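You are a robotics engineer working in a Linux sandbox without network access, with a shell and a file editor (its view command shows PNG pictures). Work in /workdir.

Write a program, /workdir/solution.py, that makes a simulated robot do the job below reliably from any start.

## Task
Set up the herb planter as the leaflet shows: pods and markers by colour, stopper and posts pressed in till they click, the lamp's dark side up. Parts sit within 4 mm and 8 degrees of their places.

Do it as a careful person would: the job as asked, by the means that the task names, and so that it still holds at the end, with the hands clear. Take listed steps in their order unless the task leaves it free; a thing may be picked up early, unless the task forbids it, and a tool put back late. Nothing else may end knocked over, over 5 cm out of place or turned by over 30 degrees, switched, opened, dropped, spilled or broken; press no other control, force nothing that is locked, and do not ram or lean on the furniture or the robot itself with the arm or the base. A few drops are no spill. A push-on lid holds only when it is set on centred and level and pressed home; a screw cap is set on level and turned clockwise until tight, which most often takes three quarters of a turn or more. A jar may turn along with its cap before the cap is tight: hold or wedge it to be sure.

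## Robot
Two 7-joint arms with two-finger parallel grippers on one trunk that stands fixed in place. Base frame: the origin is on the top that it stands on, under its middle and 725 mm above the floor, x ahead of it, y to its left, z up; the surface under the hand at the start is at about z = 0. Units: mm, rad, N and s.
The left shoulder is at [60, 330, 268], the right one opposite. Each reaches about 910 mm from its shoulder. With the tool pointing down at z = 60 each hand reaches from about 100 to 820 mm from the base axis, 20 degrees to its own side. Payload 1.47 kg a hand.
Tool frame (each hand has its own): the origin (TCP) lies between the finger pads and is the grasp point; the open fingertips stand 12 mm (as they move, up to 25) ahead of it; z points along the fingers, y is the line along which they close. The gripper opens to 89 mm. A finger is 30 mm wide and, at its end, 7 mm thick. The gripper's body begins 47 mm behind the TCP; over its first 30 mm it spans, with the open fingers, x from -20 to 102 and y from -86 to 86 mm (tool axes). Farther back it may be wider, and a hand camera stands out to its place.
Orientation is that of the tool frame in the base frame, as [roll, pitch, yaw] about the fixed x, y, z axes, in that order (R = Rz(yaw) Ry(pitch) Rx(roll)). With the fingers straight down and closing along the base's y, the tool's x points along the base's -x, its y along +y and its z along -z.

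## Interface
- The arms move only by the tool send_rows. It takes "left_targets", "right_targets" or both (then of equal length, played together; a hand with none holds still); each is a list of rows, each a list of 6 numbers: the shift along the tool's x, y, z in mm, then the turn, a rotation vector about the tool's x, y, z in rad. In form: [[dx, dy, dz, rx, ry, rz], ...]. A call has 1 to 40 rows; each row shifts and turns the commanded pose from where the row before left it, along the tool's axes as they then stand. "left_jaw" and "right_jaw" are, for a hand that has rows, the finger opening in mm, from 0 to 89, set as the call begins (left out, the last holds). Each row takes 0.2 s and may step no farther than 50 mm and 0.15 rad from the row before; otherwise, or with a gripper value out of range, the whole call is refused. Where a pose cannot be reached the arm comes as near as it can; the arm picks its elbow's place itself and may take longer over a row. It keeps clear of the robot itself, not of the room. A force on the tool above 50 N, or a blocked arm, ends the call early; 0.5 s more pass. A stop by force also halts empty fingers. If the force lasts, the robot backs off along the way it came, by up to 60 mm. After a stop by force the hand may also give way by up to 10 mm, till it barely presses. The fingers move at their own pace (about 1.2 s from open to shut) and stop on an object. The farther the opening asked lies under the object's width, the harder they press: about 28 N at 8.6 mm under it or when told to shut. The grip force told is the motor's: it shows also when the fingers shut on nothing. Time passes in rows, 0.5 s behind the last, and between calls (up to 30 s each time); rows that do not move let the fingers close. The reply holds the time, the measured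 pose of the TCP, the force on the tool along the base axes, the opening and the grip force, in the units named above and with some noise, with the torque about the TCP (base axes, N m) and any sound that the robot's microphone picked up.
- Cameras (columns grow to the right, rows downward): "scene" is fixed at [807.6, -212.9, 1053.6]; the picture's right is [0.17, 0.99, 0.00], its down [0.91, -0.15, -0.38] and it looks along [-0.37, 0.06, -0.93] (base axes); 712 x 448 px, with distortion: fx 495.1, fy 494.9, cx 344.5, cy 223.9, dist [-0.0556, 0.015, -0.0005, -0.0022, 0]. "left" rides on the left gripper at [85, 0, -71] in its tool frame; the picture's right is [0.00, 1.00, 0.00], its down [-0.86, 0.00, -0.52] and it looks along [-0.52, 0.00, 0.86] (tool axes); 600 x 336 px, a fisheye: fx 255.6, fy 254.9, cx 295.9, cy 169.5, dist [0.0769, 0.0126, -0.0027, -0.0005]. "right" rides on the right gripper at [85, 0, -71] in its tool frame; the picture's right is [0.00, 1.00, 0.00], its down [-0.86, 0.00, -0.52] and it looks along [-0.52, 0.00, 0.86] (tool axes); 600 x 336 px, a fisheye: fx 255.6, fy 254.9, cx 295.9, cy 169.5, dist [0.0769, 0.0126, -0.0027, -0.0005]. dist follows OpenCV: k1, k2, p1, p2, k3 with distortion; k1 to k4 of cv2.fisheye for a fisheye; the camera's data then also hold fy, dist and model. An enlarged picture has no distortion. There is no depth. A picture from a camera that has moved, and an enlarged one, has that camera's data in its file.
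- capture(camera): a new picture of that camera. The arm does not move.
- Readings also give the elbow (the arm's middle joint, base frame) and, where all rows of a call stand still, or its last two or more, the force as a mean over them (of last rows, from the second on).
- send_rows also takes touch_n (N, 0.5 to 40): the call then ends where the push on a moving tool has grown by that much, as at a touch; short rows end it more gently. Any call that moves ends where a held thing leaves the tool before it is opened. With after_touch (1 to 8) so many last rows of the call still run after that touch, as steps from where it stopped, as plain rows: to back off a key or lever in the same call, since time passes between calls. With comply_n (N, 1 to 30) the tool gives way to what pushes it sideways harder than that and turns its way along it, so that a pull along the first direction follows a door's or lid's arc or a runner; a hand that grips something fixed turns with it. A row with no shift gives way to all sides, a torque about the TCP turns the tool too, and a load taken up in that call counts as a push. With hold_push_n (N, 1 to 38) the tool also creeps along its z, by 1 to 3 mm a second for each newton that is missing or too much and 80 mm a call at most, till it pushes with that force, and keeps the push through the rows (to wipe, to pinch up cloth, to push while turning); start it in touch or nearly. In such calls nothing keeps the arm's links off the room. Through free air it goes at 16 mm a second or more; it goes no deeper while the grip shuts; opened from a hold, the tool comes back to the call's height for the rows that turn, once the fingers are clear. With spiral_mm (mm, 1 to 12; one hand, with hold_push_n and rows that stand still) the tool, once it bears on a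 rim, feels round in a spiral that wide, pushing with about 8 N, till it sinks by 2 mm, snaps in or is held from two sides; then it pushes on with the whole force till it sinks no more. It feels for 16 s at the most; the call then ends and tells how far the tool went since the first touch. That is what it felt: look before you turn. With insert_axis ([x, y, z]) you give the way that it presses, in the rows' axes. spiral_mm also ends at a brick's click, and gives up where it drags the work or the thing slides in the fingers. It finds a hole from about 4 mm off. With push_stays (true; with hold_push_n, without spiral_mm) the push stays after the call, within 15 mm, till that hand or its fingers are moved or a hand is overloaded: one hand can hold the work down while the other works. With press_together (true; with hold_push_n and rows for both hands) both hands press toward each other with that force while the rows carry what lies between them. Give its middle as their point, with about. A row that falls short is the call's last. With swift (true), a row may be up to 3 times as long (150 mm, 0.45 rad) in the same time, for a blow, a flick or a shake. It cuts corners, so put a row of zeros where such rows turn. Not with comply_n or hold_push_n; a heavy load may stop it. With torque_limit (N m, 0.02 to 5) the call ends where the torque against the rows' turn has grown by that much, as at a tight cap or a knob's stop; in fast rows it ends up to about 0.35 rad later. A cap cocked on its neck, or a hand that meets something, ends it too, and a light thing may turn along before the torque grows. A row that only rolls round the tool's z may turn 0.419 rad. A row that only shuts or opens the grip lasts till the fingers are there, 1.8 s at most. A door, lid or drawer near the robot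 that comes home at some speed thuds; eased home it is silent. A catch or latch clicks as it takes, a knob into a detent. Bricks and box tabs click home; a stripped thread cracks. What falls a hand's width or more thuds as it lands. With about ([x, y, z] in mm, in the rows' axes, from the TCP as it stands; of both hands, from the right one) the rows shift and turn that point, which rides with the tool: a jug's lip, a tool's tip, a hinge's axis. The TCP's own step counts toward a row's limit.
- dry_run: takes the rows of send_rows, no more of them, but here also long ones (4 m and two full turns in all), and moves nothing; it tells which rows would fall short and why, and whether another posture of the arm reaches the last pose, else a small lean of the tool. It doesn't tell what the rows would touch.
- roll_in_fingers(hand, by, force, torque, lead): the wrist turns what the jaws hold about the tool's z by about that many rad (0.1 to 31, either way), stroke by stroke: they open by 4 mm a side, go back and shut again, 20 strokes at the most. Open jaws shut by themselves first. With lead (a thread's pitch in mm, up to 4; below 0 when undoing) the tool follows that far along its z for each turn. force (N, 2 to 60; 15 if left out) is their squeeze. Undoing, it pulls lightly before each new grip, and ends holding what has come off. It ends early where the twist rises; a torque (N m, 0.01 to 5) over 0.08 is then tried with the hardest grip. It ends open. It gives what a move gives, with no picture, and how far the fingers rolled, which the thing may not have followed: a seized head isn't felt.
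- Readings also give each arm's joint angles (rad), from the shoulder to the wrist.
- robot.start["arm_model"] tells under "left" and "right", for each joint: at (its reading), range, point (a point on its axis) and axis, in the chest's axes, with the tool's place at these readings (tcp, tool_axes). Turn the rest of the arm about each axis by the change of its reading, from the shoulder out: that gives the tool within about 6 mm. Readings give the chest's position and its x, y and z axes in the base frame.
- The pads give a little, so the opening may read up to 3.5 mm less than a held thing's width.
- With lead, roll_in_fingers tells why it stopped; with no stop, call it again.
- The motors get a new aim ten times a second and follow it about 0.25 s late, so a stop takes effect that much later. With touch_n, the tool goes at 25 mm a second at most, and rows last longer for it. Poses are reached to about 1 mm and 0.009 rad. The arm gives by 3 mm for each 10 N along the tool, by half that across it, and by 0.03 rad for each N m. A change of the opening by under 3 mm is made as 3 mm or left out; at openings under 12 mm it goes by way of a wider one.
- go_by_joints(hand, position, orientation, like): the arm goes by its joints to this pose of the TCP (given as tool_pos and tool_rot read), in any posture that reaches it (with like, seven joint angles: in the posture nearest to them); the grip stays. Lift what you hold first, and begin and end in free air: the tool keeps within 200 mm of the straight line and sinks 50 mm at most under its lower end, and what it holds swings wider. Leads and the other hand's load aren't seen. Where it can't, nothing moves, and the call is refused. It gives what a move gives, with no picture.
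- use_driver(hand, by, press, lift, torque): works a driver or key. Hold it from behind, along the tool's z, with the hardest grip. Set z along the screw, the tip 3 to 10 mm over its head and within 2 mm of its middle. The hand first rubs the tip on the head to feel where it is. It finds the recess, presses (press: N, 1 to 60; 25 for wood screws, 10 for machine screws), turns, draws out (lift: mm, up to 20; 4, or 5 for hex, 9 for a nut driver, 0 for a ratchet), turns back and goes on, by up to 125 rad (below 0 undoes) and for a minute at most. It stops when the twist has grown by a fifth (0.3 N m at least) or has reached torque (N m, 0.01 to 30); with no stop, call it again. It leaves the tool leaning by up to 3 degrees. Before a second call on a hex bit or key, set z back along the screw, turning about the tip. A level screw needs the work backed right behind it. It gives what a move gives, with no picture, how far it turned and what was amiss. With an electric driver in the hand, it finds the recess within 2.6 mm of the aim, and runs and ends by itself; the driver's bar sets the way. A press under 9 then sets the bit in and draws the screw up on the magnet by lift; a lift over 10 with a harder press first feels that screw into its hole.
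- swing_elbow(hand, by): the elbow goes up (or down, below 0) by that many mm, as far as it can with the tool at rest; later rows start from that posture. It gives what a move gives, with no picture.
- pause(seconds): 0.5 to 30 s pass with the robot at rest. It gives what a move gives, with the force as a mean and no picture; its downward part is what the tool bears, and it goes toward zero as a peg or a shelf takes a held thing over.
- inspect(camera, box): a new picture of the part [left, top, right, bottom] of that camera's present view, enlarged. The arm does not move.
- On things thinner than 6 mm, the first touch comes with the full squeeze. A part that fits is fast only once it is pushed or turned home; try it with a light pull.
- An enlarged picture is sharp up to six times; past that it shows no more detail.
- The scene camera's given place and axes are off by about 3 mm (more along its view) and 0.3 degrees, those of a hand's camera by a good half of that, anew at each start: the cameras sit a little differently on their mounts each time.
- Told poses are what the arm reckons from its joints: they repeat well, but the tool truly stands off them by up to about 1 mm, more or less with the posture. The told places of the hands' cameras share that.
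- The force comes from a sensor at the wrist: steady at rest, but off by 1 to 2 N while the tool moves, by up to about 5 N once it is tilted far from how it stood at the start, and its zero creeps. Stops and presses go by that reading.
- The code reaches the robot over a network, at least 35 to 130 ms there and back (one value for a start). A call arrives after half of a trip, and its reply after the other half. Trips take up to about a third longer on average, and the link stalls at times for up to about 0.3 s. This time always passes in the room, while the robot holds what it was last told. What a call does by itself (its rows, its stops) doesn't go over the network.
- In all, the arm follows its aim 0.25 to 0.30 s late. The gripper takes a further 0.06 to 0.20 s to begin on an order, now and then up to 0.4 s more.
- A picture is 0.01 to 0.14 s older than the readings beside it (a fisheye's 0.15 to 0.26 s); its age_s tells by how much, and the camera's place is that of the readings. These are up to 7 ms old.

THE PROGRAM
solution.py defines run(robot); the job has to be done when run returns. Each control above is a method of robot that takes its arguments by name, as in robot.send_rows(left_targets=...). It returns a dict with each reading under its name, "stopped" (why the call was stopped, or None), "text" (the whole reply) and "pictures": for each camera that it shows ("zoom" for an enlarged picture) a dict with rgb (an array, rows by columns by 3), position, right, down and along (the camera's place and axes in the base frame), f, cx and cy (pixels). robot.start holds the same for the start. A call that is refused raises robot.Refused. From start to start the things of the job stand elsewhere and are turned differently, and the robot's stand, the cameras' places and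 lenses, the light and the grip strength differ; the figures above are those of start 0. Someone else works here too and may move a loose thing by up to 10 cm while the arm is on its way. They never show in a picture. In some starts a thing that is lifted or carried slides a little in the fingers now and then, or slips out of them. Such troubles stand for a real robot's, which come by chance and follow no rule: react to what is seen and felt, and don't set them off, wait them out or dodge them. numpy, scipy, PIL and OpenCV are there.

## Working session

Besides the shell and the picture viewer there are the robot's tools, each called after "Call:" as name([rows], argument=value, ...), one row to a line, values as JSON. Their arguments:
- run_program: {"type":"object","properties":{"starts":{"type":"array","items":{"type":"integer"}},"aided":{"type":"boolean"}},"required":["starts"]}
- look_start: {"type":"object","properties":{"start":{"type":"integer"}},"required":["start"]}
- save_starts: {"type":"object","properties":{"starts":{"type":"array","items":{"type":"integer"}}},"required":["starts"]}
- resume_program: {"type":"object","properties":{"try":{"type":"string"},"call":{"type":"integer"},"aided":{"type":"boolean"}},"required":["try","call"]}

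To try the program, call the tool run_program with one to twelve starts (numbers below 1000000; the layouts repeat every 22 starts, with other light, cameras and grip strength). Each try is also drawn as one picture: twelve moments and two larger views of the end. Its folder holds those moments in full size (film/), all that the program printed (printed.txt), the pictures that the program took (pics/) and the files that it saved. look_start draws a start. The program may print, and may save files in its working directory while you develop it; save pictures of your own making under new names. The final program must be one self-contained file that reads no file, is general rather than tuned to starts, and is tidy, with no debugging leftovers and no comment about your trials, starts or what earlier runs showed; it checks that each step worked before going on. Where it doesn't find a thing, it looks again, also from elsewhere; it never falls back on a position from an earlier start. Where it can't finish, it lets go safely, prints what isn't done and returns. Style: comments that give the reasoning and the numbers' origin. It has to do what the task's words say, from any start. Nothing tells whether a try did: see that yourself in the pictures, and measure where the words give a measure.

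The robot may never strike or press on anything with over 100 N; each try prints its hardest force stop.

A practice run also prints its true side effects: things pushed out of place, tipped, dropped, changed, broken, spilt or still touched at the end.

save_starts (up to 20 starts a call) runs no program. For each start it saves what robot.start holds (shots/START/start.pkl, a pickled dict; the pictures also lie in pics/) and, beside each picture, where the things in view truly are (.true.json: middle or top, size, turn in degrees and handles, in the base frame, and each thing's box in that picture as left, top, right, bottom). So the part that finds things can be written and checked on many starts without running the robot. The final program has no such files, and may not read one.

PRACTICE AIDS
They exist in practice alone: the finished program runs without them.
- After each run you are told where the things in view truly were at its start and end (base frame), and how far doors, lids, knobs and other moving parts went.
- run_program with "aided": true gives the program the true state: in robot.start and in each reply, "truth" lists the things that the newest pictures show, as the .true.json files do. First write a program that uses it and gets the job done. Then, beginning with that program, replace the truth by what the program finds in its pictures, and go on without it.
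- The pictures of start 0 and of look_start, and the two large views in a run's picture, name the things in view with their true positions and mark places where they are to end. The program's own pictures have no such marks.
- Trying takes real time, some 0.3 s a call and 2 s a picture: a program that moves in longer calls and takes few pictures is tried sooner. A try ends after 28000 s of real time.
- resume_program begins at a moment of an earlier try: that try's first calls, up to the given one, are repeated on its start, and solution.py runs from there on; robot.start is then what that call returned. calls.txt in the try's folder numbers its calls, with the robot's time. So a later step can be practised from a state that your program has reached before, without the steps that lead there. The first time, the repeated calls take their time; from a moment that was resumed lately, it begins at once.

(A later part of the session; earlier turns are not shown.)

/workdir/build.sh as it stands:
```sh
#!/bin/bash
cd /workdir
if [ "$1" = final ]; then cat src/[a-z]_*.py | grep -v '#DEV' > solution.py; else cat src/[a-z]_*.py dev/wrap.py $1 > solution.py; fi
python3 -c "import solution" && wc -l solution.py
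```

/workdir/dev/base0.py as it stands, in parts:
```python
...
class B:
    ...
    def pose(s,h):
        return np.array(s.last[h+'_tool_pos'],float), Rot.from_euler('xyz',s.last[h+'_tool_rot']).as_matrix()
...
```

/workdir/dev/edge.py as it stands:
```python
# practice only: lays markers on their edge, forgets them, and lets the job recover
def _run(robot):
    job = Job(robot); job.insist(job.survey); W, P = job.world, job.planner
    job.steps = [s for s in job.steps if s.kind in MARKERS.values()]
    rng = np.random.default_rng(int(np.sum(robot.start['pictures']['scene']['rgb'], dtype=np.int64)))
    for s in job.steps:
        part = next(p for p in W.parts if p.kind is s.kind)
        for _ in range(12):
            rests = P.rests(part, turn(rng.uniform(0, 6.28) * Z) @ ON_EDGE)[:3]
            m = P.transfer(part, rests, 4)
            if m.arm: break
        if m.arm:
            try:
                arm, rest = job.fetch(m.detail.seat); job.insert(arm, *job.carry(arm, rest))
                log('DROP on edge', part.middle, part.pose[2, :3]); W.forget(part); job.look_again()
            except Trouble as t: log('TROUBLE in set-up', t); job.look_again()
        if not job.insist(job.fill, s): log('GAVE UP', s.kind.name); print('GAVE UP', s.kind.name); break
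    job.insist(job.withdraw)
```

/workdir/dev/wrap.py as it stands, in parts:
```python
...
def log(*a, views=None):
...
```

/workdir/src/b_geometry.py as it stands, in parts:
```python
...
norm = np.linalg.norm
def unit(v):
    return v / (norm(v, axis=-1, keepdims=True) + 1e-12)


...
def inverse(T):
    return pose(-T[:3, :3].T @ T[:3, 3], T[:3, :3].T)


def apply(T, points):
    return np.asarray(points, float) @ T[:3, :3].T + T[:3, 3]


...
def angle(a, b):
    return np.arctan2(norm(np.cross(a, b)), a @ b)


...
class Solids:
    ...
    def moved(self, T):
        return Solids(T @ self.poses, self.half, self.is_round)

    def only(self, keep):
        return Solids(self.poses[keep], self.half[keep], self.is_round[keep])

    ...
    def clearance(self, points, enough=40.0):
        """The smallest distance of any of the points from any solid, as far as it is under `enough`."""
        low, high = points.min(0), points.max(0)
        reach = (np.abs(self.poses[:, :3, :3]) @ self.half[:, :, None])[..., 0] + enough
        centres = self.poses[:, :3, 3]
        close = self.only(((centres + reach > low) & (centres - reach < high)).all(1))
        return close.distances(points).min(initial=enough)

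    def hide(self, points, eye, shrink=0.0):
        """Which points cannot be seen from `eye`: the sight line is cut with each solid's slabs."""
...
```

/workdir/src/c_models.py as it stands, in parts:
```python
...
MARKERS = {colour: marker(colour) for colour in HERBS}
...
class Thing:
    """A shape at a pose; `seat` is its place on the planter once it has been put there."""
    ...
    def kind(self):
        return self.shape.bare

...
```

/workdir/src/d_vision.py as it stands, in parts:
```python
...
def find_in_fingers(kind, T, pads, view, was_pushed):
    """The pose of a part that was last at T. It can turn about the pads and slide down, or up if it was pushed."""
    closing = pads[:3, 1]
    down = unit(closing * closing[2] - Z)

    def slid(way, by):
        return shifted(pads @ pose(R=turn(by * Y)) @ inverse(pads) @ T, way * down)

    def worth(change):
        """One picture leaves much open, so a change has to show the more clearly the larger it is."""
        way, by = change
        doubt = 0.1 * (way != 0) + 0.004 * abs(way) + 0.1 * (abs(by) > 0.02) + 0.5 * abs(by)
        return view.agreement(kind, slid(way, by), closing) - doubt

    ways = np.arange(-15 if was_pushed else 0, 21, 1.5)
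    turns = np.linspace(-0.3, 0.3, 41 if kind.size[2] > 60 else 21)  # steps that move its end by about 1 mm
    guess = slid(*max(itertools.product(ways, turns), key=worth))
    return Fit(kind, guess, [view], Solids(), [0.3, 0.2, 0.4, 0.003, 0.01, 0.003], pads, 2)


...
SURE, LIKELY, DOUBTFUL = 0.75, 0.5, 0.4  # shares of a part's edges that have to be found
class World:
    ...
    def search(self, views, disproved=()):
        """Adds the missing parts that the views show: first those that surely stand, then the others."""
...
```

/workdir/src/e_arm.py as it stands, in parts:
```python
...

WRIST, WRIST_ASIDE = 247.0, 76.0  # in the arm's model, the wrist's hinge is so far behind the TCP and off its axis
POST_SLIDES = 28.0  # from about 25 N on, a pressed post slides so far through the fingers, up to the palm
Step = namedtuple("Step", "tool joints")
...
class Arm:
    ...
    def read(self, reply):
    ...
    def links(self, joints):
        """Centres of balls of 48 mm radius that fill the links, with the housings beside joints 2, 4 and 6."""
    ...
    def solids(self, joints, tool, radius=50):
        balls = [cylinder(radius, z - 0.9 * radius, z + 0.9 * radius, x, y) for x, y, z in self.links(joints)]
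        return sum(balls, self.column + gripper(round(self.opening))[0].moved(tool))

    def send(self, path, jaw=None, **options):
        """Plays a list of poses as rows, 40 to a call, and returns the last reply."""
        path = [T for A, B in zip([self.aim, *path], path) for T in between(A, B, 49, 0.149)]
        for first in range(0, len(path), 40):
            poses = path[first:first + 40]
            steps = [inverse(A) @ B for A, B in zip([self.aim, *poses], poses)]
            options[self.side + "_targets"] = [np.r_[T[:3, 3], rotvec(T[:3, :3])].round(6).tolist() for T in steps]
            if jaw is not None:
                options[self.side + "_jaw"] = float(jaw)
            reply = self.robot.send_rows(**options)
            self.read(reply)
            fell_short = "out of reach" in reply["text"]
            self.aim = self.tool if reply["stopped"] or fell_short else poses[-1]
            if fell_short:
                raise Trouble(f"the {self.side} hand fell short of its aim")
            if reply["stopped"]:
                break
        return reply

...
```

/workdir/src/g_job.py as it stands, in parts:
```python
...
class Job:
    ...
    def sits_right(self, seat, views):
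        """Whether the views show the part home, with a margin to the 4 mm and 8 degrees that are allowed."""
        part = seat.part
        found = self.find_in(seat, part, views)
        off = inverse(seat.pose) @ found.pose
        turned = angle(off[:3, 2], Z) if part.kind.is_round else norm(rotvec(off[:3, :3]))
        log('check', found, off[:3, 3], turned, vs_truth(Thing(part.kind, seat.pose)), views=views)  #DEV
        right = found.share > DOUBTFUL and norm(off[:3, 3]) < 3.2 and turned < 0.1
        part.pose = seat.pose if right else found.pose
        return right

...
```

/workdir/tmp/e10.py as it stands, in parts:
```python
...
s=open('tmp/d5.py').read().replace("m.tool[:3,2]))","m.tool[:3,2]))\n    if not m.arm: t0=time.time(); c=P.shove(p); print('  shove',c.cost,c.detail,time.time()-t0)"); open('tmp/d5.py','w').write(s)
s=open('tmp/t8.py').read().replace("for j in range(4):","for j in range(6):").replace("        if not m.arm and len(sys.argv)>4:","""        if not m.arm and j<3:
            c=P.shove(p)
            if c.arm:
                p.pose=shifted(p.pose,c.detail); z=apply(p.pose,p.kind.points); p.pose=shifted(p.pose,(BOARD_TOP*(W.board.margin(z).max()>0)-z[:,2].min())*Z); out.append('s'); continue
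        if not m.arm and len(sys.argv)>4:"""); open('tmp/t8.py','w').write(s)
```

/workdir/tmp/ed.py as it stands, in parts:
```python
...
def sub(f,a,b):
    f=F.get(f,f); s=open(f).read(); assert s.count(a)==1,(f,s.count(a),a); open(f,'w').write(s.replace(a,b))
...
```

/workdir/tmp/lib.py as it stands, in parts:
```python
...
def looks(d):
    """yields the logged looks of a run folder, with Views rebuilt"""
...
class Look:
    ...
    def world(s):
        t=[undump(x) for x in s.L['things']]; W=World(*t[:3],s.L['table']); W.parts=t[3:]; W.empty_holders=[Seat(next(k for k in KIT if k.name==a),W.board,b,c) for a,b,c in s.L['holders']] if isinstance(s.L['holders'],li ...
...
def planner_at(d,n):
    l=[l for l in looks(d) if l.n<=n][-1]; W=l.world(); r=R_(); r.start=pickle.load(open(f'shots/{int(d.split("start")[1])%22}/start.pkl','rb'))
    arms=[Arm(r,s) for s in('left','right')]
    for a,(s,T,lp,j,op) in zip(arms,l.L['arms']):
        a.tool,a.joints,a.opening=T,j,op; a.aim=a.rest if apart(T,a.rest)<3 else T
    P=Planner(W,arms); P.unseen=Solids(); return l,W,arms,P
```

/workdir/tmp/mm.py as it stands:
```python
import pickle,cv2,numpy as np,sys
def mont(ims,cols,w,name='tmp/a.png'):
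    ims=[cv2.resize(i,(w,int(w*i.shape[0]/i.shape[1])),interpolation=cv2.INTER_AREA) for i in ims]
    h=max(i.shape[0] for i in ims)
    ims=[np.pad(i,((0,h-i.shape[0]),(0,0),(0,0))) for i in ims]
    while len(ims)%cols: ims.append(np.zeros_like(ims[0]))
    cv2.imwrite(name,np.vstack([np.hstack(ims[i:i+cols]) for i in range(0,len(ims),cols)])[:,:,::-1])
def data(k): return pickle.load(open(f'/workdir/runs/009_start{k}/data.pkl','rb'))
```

View /workdir/tmp/o.png

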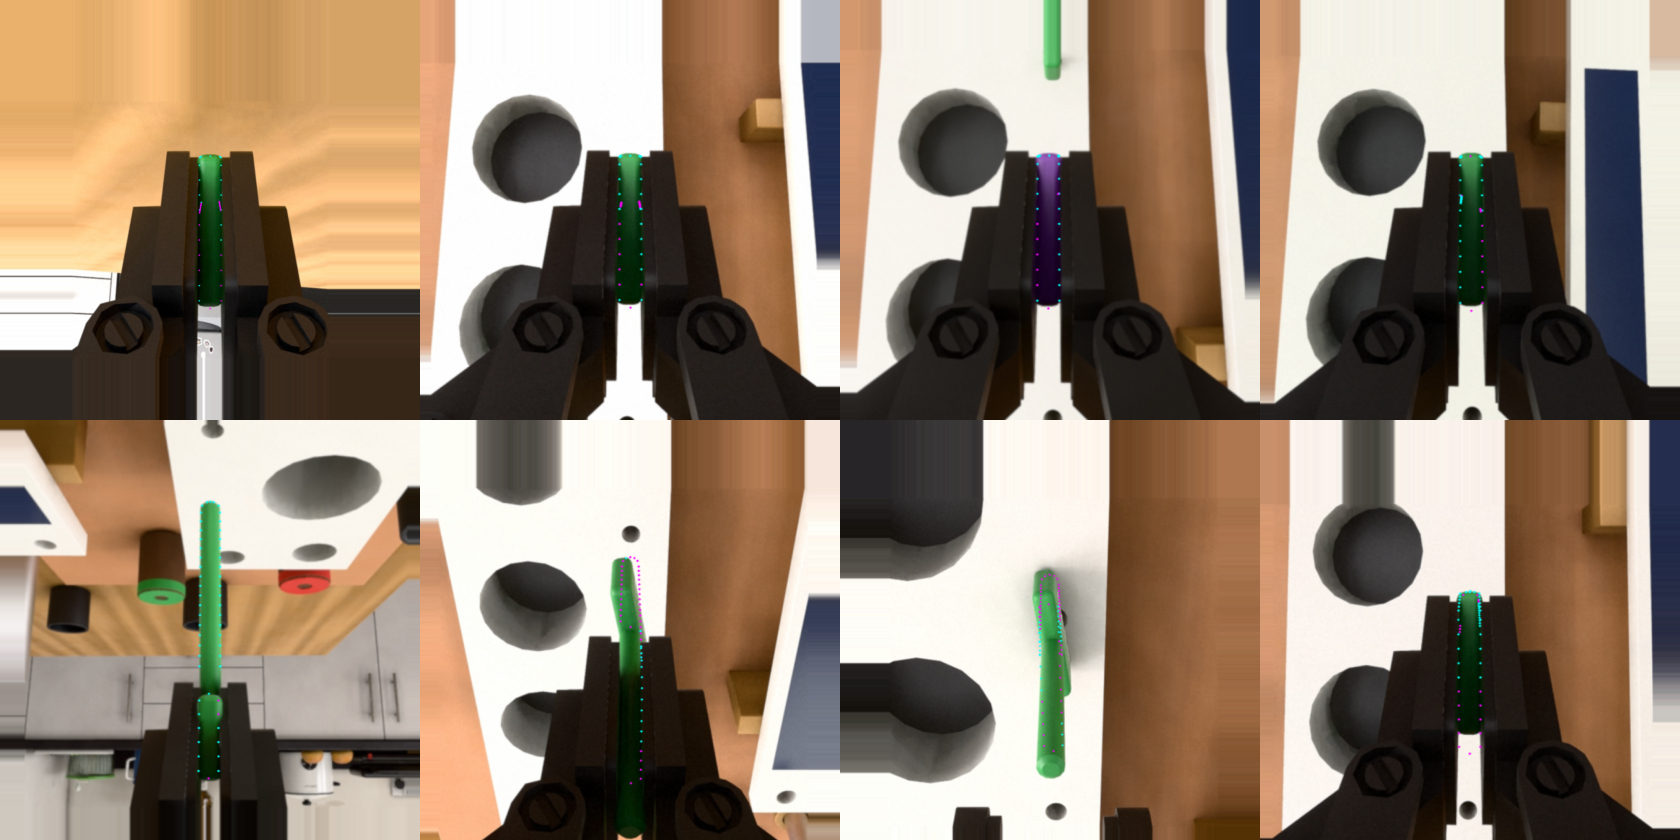

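```bash
cd /workdir && sed -n 123,365p src/f_planner.py; grep -n "SURE, \|DOUBTFUL =" src/*.py
```

```text
    def obstacles(self, arm, *without):
        other = next(other for other in self.arms if other is not arm)
        return self.world.solids(arm.load, *without) + self.unseen + arm.column + other.resting_solids

    def choice(self, arm, T, cost=0.0, detail=None):
        """Costs a tool pose: best is an upright hand, the wrist's roll near its middle, the arm half bent."""
        wrist = T[:3, 3] - WRIST * T[:3, 2] - arm.shoulder
        if T[2, 2] > -0.1 or norm(wrist) > 770:
            return NO_CHOICE
        lean = np.arccos(min(1.0, -T[2, 2]))
        roll = wrap(heading(wrist) - heading(T[:2, 0] + [-T[1, 1], T[0, 1]]))
        stretch = max(0.0, norm(wrist) - 540, 300 - norm(wrist[:2])) / 100
        repeats = sum(old.arm is arm and apart(old.tool, T) < 25 and np.abs(old.tool - T)[:3, :3].max() < 0.3
                      for old in self.failed)
        return Choice(cost + lean_cost(lean) + 0.01 * roll ** 4 + 0.2 * stretch ** 2 + 2 * repeats,
                      arm, T, detail)

    def strain(self, arm, poses, opening, obstacles):
        """The added cost of tight room at these poses; infinite if the hand would touch or cannot get there."""
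        room, points = 15.0, gripper(opening)[1]
        leeway = 2.0 * (points[:, 2:] > 0) * Z  # only the fingertips may come close to what is beneath them
        if any(self.ground().clearance(apply(T, points) + leeway, 5) < 2.3 for T in poses[:2]):
            return np.inf
        for T in poses:
            room = obstacles.clearance(apply(T, points) + leeway, room)
            if room < 2.5:
                return np.inf
        top = shifted(poses[-1], max(0.0, OVER_ALL - poses[-1][2, 3]) * Z)
        for T in (*poses[:3], top):
            joints = arm.posture(T)
            if joints is None or not self.links_clear(arm, joints, obstacles + self.ground(), 14):
                return np.inf
        return 1.5 * (1 - room / 15) ** 2

    def links_clear(self, arm, joints, solids, margin):
        links = arm.links(joints)
        elbow, wrist = links[4:5], links[11:14]
        # No camera watches the room behind the robot: the elbow may enter it only a little, the wrist not at all.
        if joints[1] < -0.65 + 0.008 * margin and not self.world.on_table(elbow, margin - 30).all():
            return False
        if not self.world.on_table(wrist[wrist[:, 0] < arm.shoulder[0] + 60 + margin], 100 + margin).all():
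            return False
        solids = solids.only(norm(solids.poses[:, :2, 3] - arm.shoulder[:2], axis=1) > 1)  # not its own column
        return solids.clearance(links, 70) > 48 + margin

    def route(self, arm, goal, opening):
        """The lowest way up, across and down to `goal`. Across, it keeps 20 mm from all things; else 1 mm will do."""
        points = gripper(round(max(opening, arm.opening)))[1]
        if arm.load:
            points = np.vstack([points, apply(arm.load_pose, arm.load.kind.points)])
        solids = self.obstacles(arm) + self.ground()

        def free_part(steps, margin, link_margin):
            for count, (A, B) in enumerate(zip(steps, steps[1:]), 1):
                swept = np.vstack([apply(T, points) for T in between(A.tool, B.tool, 20)])
                if solids.clearance(swept, 21) < margin or not self.links_clear(arm, B.joints, solids, link_margin):
                    return steps[:count]
            return steps

        def free_shaft(T, joints, link_margin):
            """Rising out of a holder, a part is at first within that holder's solid."""
            room = solids.clearance(apply(T, points))
            return free_part(arm.shaft(T, joints), min(1.0, room - 1) if room > -2 else -40, link_margin)

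        up = free_shaft(arm.aim, arm.joints, 0 if self.links_clear(arm, arm.joints, solids, 0) else -40)
        down = free_shaft(goal, arm.posture(goal), 0)
        for floor in sorted(step.tool[2, 3] for step in up + down)[1:] if down else ():
            rise, descent = ([step for step in shaft if step.tool[2, 3] <= floor] or shaft[:1] for shaft in (up, down))
            across = arm.across(rise[-1], descent[-1])
            if len(free_part(rise[-1:] + across, 20, 5)) > len(across):
                return rise, across, descent[::-1]
        return None

    def viewpoint(self, arms, thing, preference=lambda sight: 0.0, rolls=(0.0,)):
        """A pose from which a hand camera sees the thing; `preference` costs the direction from it to the camera."""
        choices, points = [], apply(thing.pose, thing.kind.points)
        others = self.world.solids(thing)
        for arm, distance, lean, yaw in itertools.product(arms, (125, 170, 230), (-0.45, 0, 0.3, 0.6, 0.9), around(12)):
            outward = unit((thing.middle - arm.shoulder) * [1, 1, 0])
            T = backed(pose(thing.middle, turn(lean * np.cross(outward, Z)) @ turn(yaw * Z) @ DOWN), distance)
            eye = apply(T, arm.camera[:3, 3])
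            cost = distance / 300 + 0.3 * (arm.aim is arm.rest) + preference(unit(eye - thing.middle))
            choices.append(self.choice(arm, T, cost, eye))

        def extra_cost(choice):
            poses = [backed(choice.tool, -20) @ spin(roll) for roll in rolls]
            middle = choice.arm.posture(choice.tool)
            if middle is None or abs(middle[6]) + max(rolls) > 2.8:
                return np.inf
            return (3 * others.hide(points, choice.detail).mean()
                    + self.strain(choice.arm, poses, WIDE, self.obstacles(choice.arm)))

        return cheapest(choices, extra_cost)

    def way_out(self, part):
        """The sideways shift, if any, after which the part can rise freely (it may stand partly under the lamp)."""
        points = apply(part.pose, part.kind.points)
        others = self.world.solids(part).near(part.middle, 200)
        least = np.minimum(others.distances(points).min(1) - 1.5, 2.0)
        for shift in [0 * X, *radial(around(12), 10), *radial(around(12), 20), *radial(around(12), 40)]:
            steps = [shift / 2, shift] + [shift + z * Z for z in (8, 16, 28, 42, 60)]
            if (others.distances(np.vstack([points + step for step in steps])).min(1) > least).all():
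                return shift
        return 0 * X

    def pick(self, arm, part, grip, shift, obstacles, bound):
        """The best turn of a grip about the part's axis; its detail is how far to open the fingers."""
        level = heading(part.pose[2, :2]) if part.kind.is_round else 0.0  # at this turn the fingers close level
        choices = [self.choice(arm, part.pose @ spin(level + a) @ grip.tool) for a in like_turns(part.kind)]
        choices = [choice._replace(cost=choice.cost + 0.5 * i, detail=grip.width + wider)
                   for choice in choices for i, wider in enumerate(WIDER_TO_GRASP)]

        def extra_cost(choice):
            advance = fingertip(grip.width) - fingertip(choice.detail)
            poses = [backed(choice.tool, d) for d in (-advance, STAND_OFF, 45, 20)]
            poses += [shifted(choice.tool, shift + z * Z) for z in (0, 40, 100)]
            return self.strain(arm, poses, choice.detail, obstacles)

        return cheapest(choices, extra_cost, bound)

    def place(self, arm, grip, seat, obstacles, bound=np.inf):
        """The best tool pose for letting go at the seat; its detail is the part's pose there, in the seat's frame."""
        kind = seat.kind
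        opening = grip.width + WIDER_TO_RELEASE
        early = max(0.0, seat.depth + 2.5 - apply(grip.tool, gripper(grip.width)[1])[:, 2].min()) * seat.slides
        if early > 0.67 * seat.depth:
            return NO_CHOICE
        slides = (-POST_SLIDES / 2, -POST_SLIDES) * (kind is POST and seat.clicks)
        ends = [pose(early * Z, turn(a * Z)) for a in like_turns(kind)]
        choices = [self.choice(arm, seat.pose @ end @ grip.tool, early / 50, end) for end in ends]

        def extra_cost(choice):
            over = shifted(choice.tool, (seat.depth - early + OVER_SEAT) * Z)
            lowest = shifted(choice.tool, 4 * (not seat.depth) * Z)  # on a bare top the fingertips may touch first
            poses = [lowest, over, backed(choice.tool, STAND_OFF), backed(choice.tool, 25),
                     *[shifted(choice.tool, z * Z) for z in (*slides, 25)], shifted(over, 25 * Z)]
            return self.strain(arm, poses, opening, obstacles) / 2

        return cheapest(choices, extra_cost, bound)

    def press(self, seat):
        """The best tool pose at which the shut fingertips bear on the top of the part in the seat."""
        aside = 8.0 * (seat.kind is BASKET)  # so that they meet its rim
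        top = apply(seat.pose, [0, 0, seat.kind.size[2]])
        poses = [pose(top, turn(yaw * Z) @ DOWN) @ pose([aside, 0, -fingertip(0)]) for yaw in around(24)]
        choices = [self.choice(arm, T, 0.3 * (arm.aim is arm.rest)) for arm in self.arms for T in poses]
        return cheapest(choices, lambda choice: self.strain(choice.arm, [choice.tool], 0,
                                                            self.obstacles(choice.arm, seat.part)))

    def shove(self, part):
        """A place behind the part for the shut fingers; its detail is a push that takes the part into the open."""
        others, points, choices = self.world.solids(part), apply(part.pose, part.kind.points) - part.middle, []
        for a, way in itertools.product(around(16), (50, 100, 170)):
            R = turn((heading(self.world.planter.pose[:, 0]) + a) * Z)  # so that two run along the planter
            track = part.middle + np.outer(np.linspace(0, way, 12), R[:, 0])
            if others.clearance(track, 30) < part.kind.size.min() / 2 - 3 or not self.world.on_table(track, 100)[-1]:
                continue
            cost = (80 - others.clearance(track[-1] + np.outer([20, 50, 80], Z), 80)) / 15 + way / 200
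            behind = (points @ R[:, 0]).min() - 22  # half a finger's width, and some room
            for arm, aside, yaw in itertools.product(self.arms, (0, -9, 9), around(4)):
                T = pose(part.middle + R @ [behind, aside, fingertip(0) - 1], R @ turn(yaw * Z) @ DOWN)
                choices.append(self.choice(arm, T, cost + abs(aside) / 30, way * R[:, 0]))

        def extra_cost(choice):
            poses = [shifted(choice.tool, share * choice.detail + z * Z)
                     for z in (0, 50) for share in (0, 1, 0.2, 0.4, 0.6, 0.8)]
            return self.strain(choice.arm, poses, 0, self.obstacles(choice.arm, part)) / 2

        return cheapest(choices, extra_cost)

    def transfer(self, part, seats, bound=12.0):
        """The best grasp of the part with which it can be put on one of the seats."""
        kind, best, shift = part.kind, NO_CHOICE, self.way_out(part)
        holder = kind.holder.moved(part.pose) if part.shape is not kind else Solids()
        obstacles = {arm: self.obstacles(arm, part) + holder for arm in self.arms}
        for (grip, cost, lean), arm in itertools.product(grips(part), self.arms):
            cost += 0.35 * (arm.aim is arm.rest)
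            at_pick, at_seat = (lean_cost(abs(lean - angle(T[:3, 2], Z))) for T in (part.pose, seats[0].pose))
            if (cost + at_pick + at_seat >= bound
                    or kind.solids.clearance(apply(grip.tool, gripper(grip.width + 10)[1])) < 4):
                continue
            pick = self.pick(arm, part, grip, shift, obstacles[arm], bound - cost - at_seat)
            for seat in seats if pick.arm else ():
                total = cost + pick.cost + self.place(arm, grip, seat, obstacles[arm], bound - cost - pick.cost).cost
                if total < bound:
                    best, bound = pick._replace(cost=total, detail=Move(part, seat, grip, pick.detail)), total - 0.03
        return best

    def free_spots(self, part):
        """Some roomy places on the board or the table, away from their edges; those near the planter first."""
        world = self.world
        spots = apply(world.board.pose, list(itertools.product(range(-560, 561, 20), range(-140, 241, 20), [0])))
        margin = world.board.margin(spots)
        spots[:, 2] = BOARD_TOP * (margin > 0)
        spots = spots[(np.abs(margin + 10) > part.kind.size.max() / 2 + 25) & world.on_table(spots, 75)]
        others = sum((arm.column for arm in self.arms), world.solids(part))
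        room = others.distances(spots + 35 * Z).min(0) - part.kind.size.max() / 2
        worth = np.minimum(room, 70) - 0.1 * norm(spots - world.planter.middle, axis=1)
        for arm in self.arms:  # near a column, one arm is cramped and is in the other's way
            worth -= 0.5 * np.maximum(0, 300 - norm((spots - arm.shoulder)[:, :2], axis=1))
        chosen = []
        for i in np.argsort(-worth):
            if room[i] > 18 and all(norm(spots[i] - spot) > 90 for spot in chosen):
                chosen.append(spots[i])
        return chosen[:8]

    def rests(self, part, R):
        """Seats on the free spots for the part turned by R."""
        low = (part.kind.points @ R[2]).min()
        board = self.world.board
        poses = [pose(spot - R @ part.kind.middle * [1, 1, 0] - low * Z, R) for spot in self.free_spots(part)]
        return [Seat(part.kind, board, inverse(board.pose) @ T) for T in poses
                if not any(np.allclose(T, used, atol=0.1) for used in self.used_rests)]

    def stands(self, part):
        """Seats other than on the planter where the part can be left upright."""
        if part.kind.is_squat:
            return self.rests(part, np.eye(3))
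        return [seat for seat in self.world.empty_holders if np.array_equal(seat.kind.size, part.kind.size)
                and all(apart(other.pose, seat.pose) > 8 for other in self.world.parts)]

    def next_move(self, parts, seat):
        """A grasp that takes one of the parts to the seat, or to a place from which it can be taken there."""
        direct = NO_CHOICE
        for part in sorted(parts, key=lambda part: part.tilt):
            direct = min(direct, self.transfer(part, [seat], min(direct.cost, 8)), key=lambda choice: choice.cost)
        for part in parts if direct.cost > GOOD_ENOUGH and seat.kind is not LAMP else ():
            standing = self.stands(part)
            lying = [self.rests(part, turn(a * Z) @ turn(np.pi / 2 * X))[:4] for a in around(6 if part.tilt > 1 else 0)]
            for rests, then in ((standing, [seat]), (list(itertools.chain(*zip(*lying))), [seat, *standing])):
                first = self.transfer(part, rests, min(direct.cost - 1, 8)) if rests else NO_CHOICE
                if first.arm and part.tilt > 2.2:  # from upside down, lying anyhow is a step ahead
                    return first
                for rest in [first.detail.seat] + rests if first.arm else ():
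                    here, part.pose = part.pose, rest.pose
                    onward = self.transfer(part, then, min(direct.cost - 1, GOOD_ENOUGH))  # it has to be worth it
                    part.pose = here
                    move = self.transfer(part, [rest], first.cost + 1) if onward.arm else NO_CHOICE
                    if move.arm:
                        return move
        return direct


src/d_vision.py:286:SURE, LIKELY, DOUBTFUL = 0.75, 0.5, 0.4  # shares of a part's edges that have to be found
```

```bash
cd /workdir && python3 - <<'E'
import glob,re,numpy as np
S={}
for f in glob.glob('runs/02[6789]_*/log.txt'):
    cur=None;first=True
    for l in open(f):
        m=re.search(r'===== (.*)',l)
        if m: cur=m[1].split()[-1]; first=True
        m=re.search(r' check s([\d.]+)/(\d+)',l)
        if m: S.setdefault((cur,first),[]).append((float(m[1]),int(m[2]))); first=False
for k,v in sorted(S.items()):
    v=np.array(v); print(k,len(v),np.percentile(v[:,0],[0,2,10,25,50]).round(2),np.percentile(v[:,1],[0,50]))
E
```

```text
('basket', True) 106 [0.64 0.65 0.84 0.86 0.88] [70. 72.]
('dome', True) 102 [0.62 0.71 0.79 0.83 0.86] [ 98. 102.]
('lamp', False) 1 [0.81 0.81 0.81 0.81 0.81] [340. 340.]
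('lamp', True) 33 [0.76 0.83 0.89 0.9  0.91] [152. 154.]
('marker', False) 1 [0.78 0.78 0.78 0.78 0.78] [99. 99.]
('marker', True) 101 [0.5  0.57 0.69 0.77 0.85] [42. 52.]
('pod', True) 102 [0.78 0.8  0.83 0.85 0.87] [32. 34.]
('post', True) 66 [0.73 0.74 0.75 0.78 0.83] [51. 53.]
('stopper', True) 33 [0.74 0.77 0.79 0.81 0.82] [34. 34.]
```

```bash
cd /workdir && cat tmp/ed.py && python3 - <<'E'
exec(open('tmp/lib.py').read())
for d in ('runs/033_start7','runs/033_start10','runs/033_start3','runs/033_start0'):
    for l in looks(d):
        if l.tag!='load': continue
        f=l.fits[0]; v=l.L['views'][0][1]; eye=v[:3,3]
        W=l.world(); part=min([p for p in W.parts if p.kind is f.kind],key=lambda p:norm(p.middle-f.middle))
        tip=part.pose[:3,3]; loc=apply(inverse(part.pose),eye)
        print(d[5:],l.n,'eye in part',loc.round(),'tip hidden',[bool(f.kind.solids.only(np.array([True,False])).moved(part.pose).hide(tip[None],eye,s)[0]) for s in (0,-3,-6)],'cos %.2f'%abs(unit(eye-part.middle)@part.pose[:3,2]),'change %.1f'%norm(apply(f.pose,f.kind.points)-apply(part.pose,f.kind.points),axis=1).max())
E
```

```text
F={k:'src/'+v+'.py' for k,v in dict(a='a_head',b='b_geometry',c='c_models',d='d_vision',e='e_arm',f='f_planner',g='g_job').items()}
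def sub(f,a,b):
    f=F.get(f,f); s=open(f).read(); assert s.count(a)==1,(f,s.count(a),a); open(f,'w').write(s.replace(a,b))
def cut(f,a,b,new=''):
    """replace from marker a up to (not including) marker b (None: end of file)"""
    f=F.get(f,f); s=open(f).read(); assert s.count(a)==1,(f,s.count(a),a); i=s.index(a); j=len(s) if b is None else s.index(b,i+1); open(f,'w').write(s[:i]+new+s[j:])
033_start7 70 eye in part [ -3.  -0. 196.] tip hidden [True, True, True] cos 1.00 change 12.3
033_start7 73 eye in part [ 18.  -0. 194.] tip hidden [True, True, True] cos 0.99 change 0.2
033_start7 122 eye in part [ -3.   0. 196.] tip hidden [True, True, True] cos 1.00 change 12.3
033_start7 125 eye in part [ 17.   0. 195.] tip hidden [True, True, True] cos 0.99 change 1.1
033_start7 156 eye in part [ 20.  -0. 194.] tip hidden [True, True, True] cos 0.99 change 15.2
033_start7 159 eye in part [ 44.  -0. 187.] tip hidden [True, True, True] cos 0.96 change 0.5
033_start7 190 eye in part [ 43.  -1. 187.] tip hidden [True, True, True] cos 0.96 change 0.9
033_start7 278 eye in part [ 86.   0. 161.] tip hidden [False, False, False] cos 0.82 change 1.0
033_start7 306 eye in part [ -3.  -0. 196.] tip hidden [True, True, True] cos 1.00 change 0.1
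033_start7 353 eye in part [ -4.  -0. 196.] tip hidden [True, True, True] cos 1.00 change 13.7
033_start7 356 eye in part [ 19.  -0. 199.] tip hidden [True, True, True] cos 0.99 change 0.2
033_start7 388 eye in part [ 20.  -0. 198.] tip hidden [True, True, True] cos 0.99 change 0.5
033_start7 441 eye in part [ -0. -96. 152.] tip hidden [False, False, False] cos 0.76 change 5.8
033_start7 444 eye in part [  0. -92. 157.] tip hidden [False, False, False] cos 0.79 change 0.1
033_start7 493 eye in part [  0. 139.  68.] tip hidden [False, False, False] cos 0.20 change 1.3
033_start7 543 eye in part [ 85.  -0. 162.] tip hidden [False, False, False] cos 0.82 change 3.0
033_start7 570 eye in part [ -3.   0. 195.] tip hidden [True, True, True] cos 1.00 change 1.1
033_start7 620 eye in part [ -2.  -0. 196.] tip hidden [True, True, True] cos 1.00 change 12.0
033_start7 623 eye in part [ 18.  -0. 194.] tip hidden [True, True, True] cos 0.99 change 0.3
033_start7 655 eye in part [ 18.  -0. 194.] tip hidden [True, True, True] cos 0.99 change 0.1
033_start7 718 eye in part [  0. 136. 100.] tip hidden [False, False, False] cos 0.40 change 0.7
033_start10 69 eye in part [124.  -2.  71.] tip hidden [False, False, False] cos 0.25 change 1.0
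033_start10 123 eye in part [124.  -2.  73.] tip hidden [False, False, False] cos 0.26 change 1.4
033_start10 153 eye in part [ -0.  -1. 196.] tip hidden [True, True, True] cos 1.00 change 3.6
033_start10 199 eye in part [  0.  -1. 196.] tip hidden [True, True, True] cos 1.00 change 9.9
033_start10 202 eye in part [ 17.  -2. 194.] tip hidden [True, True, True] cos 0.99 change 0.2
033_start10 234 eye in part [ 17.  -2. 194.] tip hidden [True, True, True] cos 0.99 change 0.2
033_start10 266 eye in part [ 18.  -1. 194.] tip hidden [True, True, True] cos 0.99 change 8.5
033_start10 269 eye in part [  3.  -2. 195.] tip hidden [True, True, True] cos 1.00 change 0.5
033_start10 315 eye in part [ 87.  -1. 161.] tip hidden [False, False, False] cos 0.81 change 1.1
033_start10 343 eye in part [125.  -2.  72.] tip hidden [False, False, False] cos 0.25 change 1.0
033_start10 386 eye in part [ -1.  -1. 196.] tip hidden [True, True, True] cos 1.00 change 1.7
033_start3 72 eye in part [  1.   0. 192.] tip hidden [True, True, True] cos 1.00 change 11.3
033_start3 75 eye in part [ 19.   1. 191.] tip hidden [True, True, True] cos 0.99 change 0.3
033_start3 121 eye in part [  0.   1. 192.] tip hidden [True, True, True] cos 1.00 change 11.4
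033_start3 124 eye in part [ 18.   1. 190.] tip hidden [True, True, True] cos 0.99 change 0.2
033_start3 156 eye in part [ 19.   1. 190.] tip hidden [True, True, True] cos 0.99 change 1.3
033_start3 189 eye in part [ 20.   1. 189.] tip hidden [True, True, True] cos 0.99 change 0.3
033_start0 70 eye in part [ 84.  -0. 159.] tip hidden [False, False, False] cos 0.82 change 0.3
033_start0 95 eye in part [121.  -1.  75.] tip hidden [False, False, False] cos 0.28 change 0.2
033_start0 146 eye in part [121.  -1.  75.] tip hidden [False, False, False] cos 0.28 change 0.1
033_start0 172 eye in part [121.  -1.  74.] tip hidden [False, False, False] cos 0.27 change 0.2
033_start0 252 eye in part [121.  -1.  74.] tip hidden [False, False, False] cos 0.27 change 0.9
```

```bash
cd /workdir && python3 - <<'E'
exec(open('tmp/ed.py').read())
sub('d','''    closing = pads[:3, 1]
    down = unit(closing * closing[2] - Z)
''','''    if kind in MARKERS.values() and angle(view.eye - pads[:3, 3], T[:3, 2]) < 0.35:
        return Thing(kind, T)  # its plate hides its stem, so the picture has nothing to tell
    closing = pads[:3, 1]
    down = unit(closing * closing[2] - Z)
''')
sub('e','options[self.side + "_jaw"] = float(jaw)','options[self.side + "_jaw"] = float(min(jaw, FULLY_OPEN))')
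sub('e','''
WRIST, WRIST_ASIDE =''','''FULLY_OPEN = 89
WRIST, WRIST_ASIDE =''')
sub('g','''        right = found.share > DOUBTFUL and norm(off[:3, 3]) < 3.2 and turned < 0.1
''','''        enough = DOUBTFUL if len(views) > 1 else 0.65  # from one side, a wrong pose can account for half of the edges
        right = found.share > enough and norm(off[:3, 3]) < 3.2 and turned < 0.1
''')
E
sed -n 1,10p src/e_arm.py; ./build.sh dev/edge.py
```

```text
# ---------------------------------------------------------------------------------------- the arms

DOWN = np.diag([1.0, -1.0, -1.0])  # fingers straight down, the hand camera on the +x side
FULLY_OPEN = 89
WRIST, WRIST_ASIDE = 247.0, 76.0  # in the arm's model, the wrist's hinge is so far behind the TCP and off its axis
POST_SLIDES = 28.0  # from about 25 N on, a pressed post slides so far through the fingers, up to the palm
Step = namedtuple("Step", "tool joints")


class Trouble(Exception):
2128 solution.py
```

Call:
run_program(starts=[7,10,3], aided=true)

```text
start 7: the program ran to its end; ended at 337 s after 280 calls; force stops 0; side effects: none; picture: runs/034_start7/film.png
truly, at the start (base frame, mm): herb planter middle [533.0, -32.0, 42.0], turned 90.0 degrees; seed basket middle [572.0, -349.0, 34.0], turned -68.0 degrees; green seed pod middle [452.0, -262.0, 36.0], turned 46.0 degrees; seedling dome middle [650.0, -18.0, 31.0], turned -129.0 degrees; green herb marker middle [396.0, 267.0, 52.0], turned 90.0 degrees; seed basket middle [427.0, -435.0, 22.0], turned 111.0 degrees; purple seed pod middle [461.0, 168.0, 36.0], turned 90.0 degrees; seedling dome middle [539.0, 166.0, 31.0], turned -17.0 degrees; purple herb marker middle [520.0, 268.0, 52.0], turned 90.0 degrees; seed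 basket middle [389.0, -268.0, 34.0], turned 90.0 degrees; red seed pod middle [583.0, -218.0, 36.0], turned -62.0 degrees; seedling dome middle [662.0, 68.0, 28.0], turned -162.0 degrees; red herb marker middle [458.0, 267.0, 52.0], turned 90.0 degrees; grow lamp middle [413.0, -33.0, 59.0], turned 90.0 degrees; filler stopper middle [426.0, 217.0, 22.0], turned 90.0 degrees; lamp post middle [384.0, -213.0, 79.0], turned 90.0 degrees
truly, at the end (base frame, mm): herb planter middle [533.0, -32.0, 42.0], turned 90.0 degrees; seed basket middle [572.0, -349.0, 34.0], turned -68.0 degrees; green seed pod middle [452.0, -262.0, 36.0], turned 46.0 degrees; seedling dome middle [650.0, -18.0, 31.0], turned -129.0 degrees; green herb marker middle [503.0, -67.0, 80.0], turned 90.0 degrees; seed basket middle [427.0, -435.0, 22.0], turned 111.0 degrees; purple seed pod middle [461.0, 168.0, 36.0], turned 90.0 degrees; seedling dome middle [539.0, 166.0, 31.0], turned -17.0 degrees; purple herb marker middle [503.0, 3.0, 80.0], turned 90.0 degrees; seed basket middle [389.0, -268.0, 34.0], turned 90.0 degrees; red seed pod middle [583.0, -218.0, 36.0], turned -62.0 degrees; seedling dome middle [662.0, 68.0, 28.0], turned -162.0 degrees; red herb marker middle [502.0, 73.0, 80.0], turned -90.0 degrees; grow lamp middle [413.0, -33.0, 59.0], turned 90.0 degrees; filler stopper middle [426.0, 217.0, 22.0], turned 90.0 degrees; lamp post middle [384.0, -213.0, 79.0], turned 90.0 degrees

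start 10: the program ran to its end; ended at 375 s after 298 calls; force stops 0; side effects: none; picture: runs/034_start10/film.png
truly, at the start (base frame, mm): herb planter middle [535.0, 12.0, 42.0], turned 89.0 degrees; seed basket middle [488.0, -322.0, 34.0], turned 129.0 degrees; green seed pod middle [460.0, -221.0, 36.0], turned 89.0 degrees; seedling dome middle [658.0, 304.0, 31.0], turned 55.0 degrees; green herb marker middle [409.0, 316.0, 52.0], turned 89.0 degrees; seed basket middle [335.0, -373.0, 22.0], turned 166.0 degrees; purple seed pod middle [484.0, 201.0, 36.0], turned 87.0 degrees; seedling dome middle [649.0, 78.0, 31.0], turned -75.0 degrees; purple herb marker middle [533.0, 313.0, 52.0], turned 89.0 degrees; seed basket middle [626.0, -124.0, 34.0], turned -102.0 degrees; red seed pod middle [563.0, -197.0, 36.0], turned 26.0 degrees; seedling dome middle [611.0, 218.0, 31.0], turned -90.0 degrees; red herb marker middle [471.0, 314.0, 52.0], turned 89.0 degrees; grow lamp middle [416.0, 15.0, 59.0], turned 89.0 degrees; filler stopper middle [437.0, 265.0, 22.0], turned 89.0 degrees; lamp post middle [381.0, -164.0, 79.0], turned 89.0 degrees
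truly, at the end (base frame, mm): herb planter middle [535.0, 12.0, 42.0], turned 89.0 degrees; seed basket middle [488.0, -322.0, 34.0], turned 129.0 degrees; green seed pod middle [460.0, -221.0, 36.0], turned 89.0 degrees; seedling dome middle [658.0, 304.0, 31.0], turned 55.0 degrees; green herb marker middle [504.0, -21.0, 80.0], turned 88.0 degrees; seed basket middle [335.0, -373.0, 22.0], turned 166.0 degrees; purple seed pod middle [484.0, 201.0, 36.0], turned 87.0 degrees; seedling dome middle [649.0, 78.0, 31.0], turned -75.0 degrees; purple herb marker middle [506.0, 47.0, 80.0], turned 88.0 degrees; seed basket middle [626.0, -124.0, 34.0], turned -102.0 degrees; red seed pod middle [563.0, -197.0, 36.0], turned 26.0 degrees; seedling dome middle [611.0, 218.0, 31.0], turned -90.0 degrees; red herb marker middle [508.0, 119.0, 80.0], turned 88.0 degrees; grow lamp middle [416.0, 15.0, 59.0], turned 89.0 degrees; filler stopper middle [437.0, 265.0, 22.0], turned 89.0 degrees; lamp post middle [381.0, -164.0, 79.0], turned 89.0 degrees

start 3: the program ran to its end; ended at 325 s after 276 calls; force stops 0; side effects: none; picture: runs/034_start3/film.png
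truly, at the start (base frame, mm): herb planter middle [501.0, -34.0, 42.0], turned 92.0 degrees; seed basket middle [405.0, -424.0, 22.0], turned 168.0 degrees; green seed pod middle [459.0, -266.0, 36.0], turned 89.0 degrees; seedling dome middle [343.0, -70.0, 28.0], turned -13.0 degrees; green herb marker middle [406.0, 270.0, 52.0], turned 89.0 degrees; seed basket middle [484.0, -428.0, 22.0], turned -20.0 degrees; purple seed pod middle [446.0, 166.0, 36.0], turned 61.0 degrees; seedling dome middle [541.0, 189.0, 31.0], turned -23.0 degrees; purple herb marker middle [530.0, 268.0, 52.0], turned 89.0 degrees; seed basket middle [349.0, -284.0, 34.0], turned 68.0 degrees; red seed pod middle [619.0, -201.0, 36.0], turned 42.0 degrees; seedling dome middle [629.0, 25.0, 31.0], turned 153.0 degrees; red herb marker middle [468.0, 269.0, 52.0], turned 89.0 degrees; grow lamp middle [414.0, -30.0, 59.0], turned 89.0 degrees; filler stopper middle [434.0, 220.0, 22.0], turned 89.0 degrees; lamp post middle [380.0, -209.0, 79.0], turned 89.0 degrees
truly, at the end (base frame, mm): herb planter middle [501.0, -34.0, 42.0], turned 92.0 degrees; seed basket middle [405.0, -424.0, 22.0], turned 168.0 degrees; green seed pod middle [459.0, -266.0, 36.0], turned 89.0 degrees; seedling dome middle [343.0, -70.0, 28.0], turned -13.0 degrees; green herb marker middle [473.0, -70.0, 80.0], turned 92.0 degrees; seed basket middle [484.0, -428.0, 22.0], turned -20.0 degrees; purple seed pod middle [446.0, 166.0, 36.0], turned 61.0 degrees; seedling dome middle [541.0, 189.0, 31.0], turned -23.0 degrees; purple herb marker middle [471.0, 0.0, 80.0], turned 91.0 degrees; seed basket middle [349.0, -284.0, 34.0], turned 68.0 degrees; red seed pod middle [619.0, -201.0, 36.0], turned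 42.0 degrees; seedling dome middle [629.0, 25.0, 31.0], turned 153.0 degrees; red herb marker middle [468.0, 70.0, 80.0], turned 92.0 degrees; grow lamp middle [414.0, -30.0, 59.0], turned 89.0 degrees; filler stopper middle [434.0, 220.0, 22.0], turned 89.0 degrees; lamp post middle [380.0, -209.0, 79.0], turned 89.0 degrees
```

```bash
cd /workdir && cat runs/032_start10/printed.txt | head -30; grep -n "right" runs/032_start10/log.txt | cut -c1-200 | head; python3 - <<'E'
exec(open('tmp/lib.py').read())
d='runs/032_start10'
for l in looks(d):
    s,T,lp,j,op=l.L['arms'][1]
    if T[2,3]<200:
        _,W,arms,P=planner_at(d,l.n); a=arms[1]; L=a.links(j)
        print(l.n,l.tag,T[:3,3].round(),j.round(2),'elbow',L[4].round(),'lowest',L[:,2].min().round(),'leaflet %.0f'%(W.leaflet.solids.clearance(L,999)-48),'column %.0f'%(a.column.clearance(L[1:14],999)-48),'all %.0f'%(W.solids().clearance(L,999)-48))
print(a.range)
E
```

```text
Setback: the green marker does not go in.
Setback: the green marker does not go in.
Setback: the green marker cannot be taken from where it was found.
2:42 55s calib right [ 2.05 1.13 -1.66] [0.97 0.86 0.93] T[ 0.5 0.4 -0. ] tilt 0/0 dyaw -0.6
65:244 325s plan right 0.96 [337.76 264.55 38.21] [ 0. -0.01 -1. ] 24 STAGE
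72:274 366s plan right 2.48 [ 594.34 -446.2 30.36] [ 0. 0.71 -0.7 ] 50 direct
73:276 370s >> the right upper arm leant on something, up to 6 N
74:277 371s >> the right upper arm leant on something, up to 12 N
75:278 372s >> the right upper arm leant on something, up to 7 N
77:280 374s >> the right upper arm leant on something, up to 9 N
198 measure [391. 284. 172.] [ 1.04  0.62  0.04  1.44 -0.03  0.78 -1.52] elbow [ 146. -183.  506.] lowest 316.0 leaflet 33 column 100 all 33
238 measure [350. 234. 135.] [ 1.09  0.45  0.01  1.81 -0.    0.58  1.1 ] elbow [ 120. -216.  531.] lowest 288.0 leaflet 41 column 110 all 41
247 measure [338. 266. 114.] [ 1.12  0.77  0.03  1.25 -0.03  1.13  1.08] elbow [ 149. -146.  478.] lowest 273.0 leaflet 21 column 90 all 21
251 last [338. 264.  39.] [ 1.12  0.86  0.03  1.32 -0.03  0.96  1.08] elbow [ 157. -130.  459.] lowest 199.0 leaflet 16 column 83 all 16
256 load [ 594. -381.   52.] [ 0.32  0.51 -0.45  1.96  0.32  0.74  1.26] elbow [ 195. -284.  524.] lowest 212.0 leaflet 53 column 107 all 53
269 measure [ 558. -404.  122.] [-0.22  0.1   0.07  2.36 -0.01  0.38 -1.71] elbow [  89. -336.  559.] lowest 276.0 leaflet 55 column 122 all 55
279 measure [ 594. -499.   83.] [-0.6   0.8   0.05  1.4   0.62  1.44 -2.37] elbow [ 233. -448.  473.] lowest 196.0 leaflet 17 column 88 all 17
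286 last [ 594. -446.   31.] [-0.54  0.81  0.08  1.56  0.66  1.27 -2.4 ] elbow [ 242. -438.  471.] lowest 144.0 leaflet 15 column 87 all 15
291 load [478. -20. 173.] [ 0.44  0.04  0.31  2.34 -1.33  0.55 -1.25] elbow [  70. -325.  561.] lowest 286.0 leaflet 79 column 122 all 79
292 planter [478. -20. 173.] [ 0.44  0.04  0.31  2.34 -1.33  0.55 -1.25] elbow [  70. -325.  561.] lowest 286.0 leaflet 79 column 122 all 79
299 planter [477. -21. 116.] [ 0.45  0.18  0.3   2.33 -1.54  0.56 -1.02] elbow [ 106. -308.  556.] lowest 230.0 leaflet 72 column 120 all 72
303 check [425. -20. 170.] [ 0.49 -0.08  0.36  2.46 -1.25  0.57 -1.22] elbow [  41. -340.  560.] lowest 285.0 leaflet 76 column 122 all 76
[[-3.05  3.05]
 [-2.02  2.06]
 [-3.05  3.05]
 [-0.05  3.16]
 [-3.05  3.05]
 [-1.66  3.11]
 [-3.05  3.05]]
```

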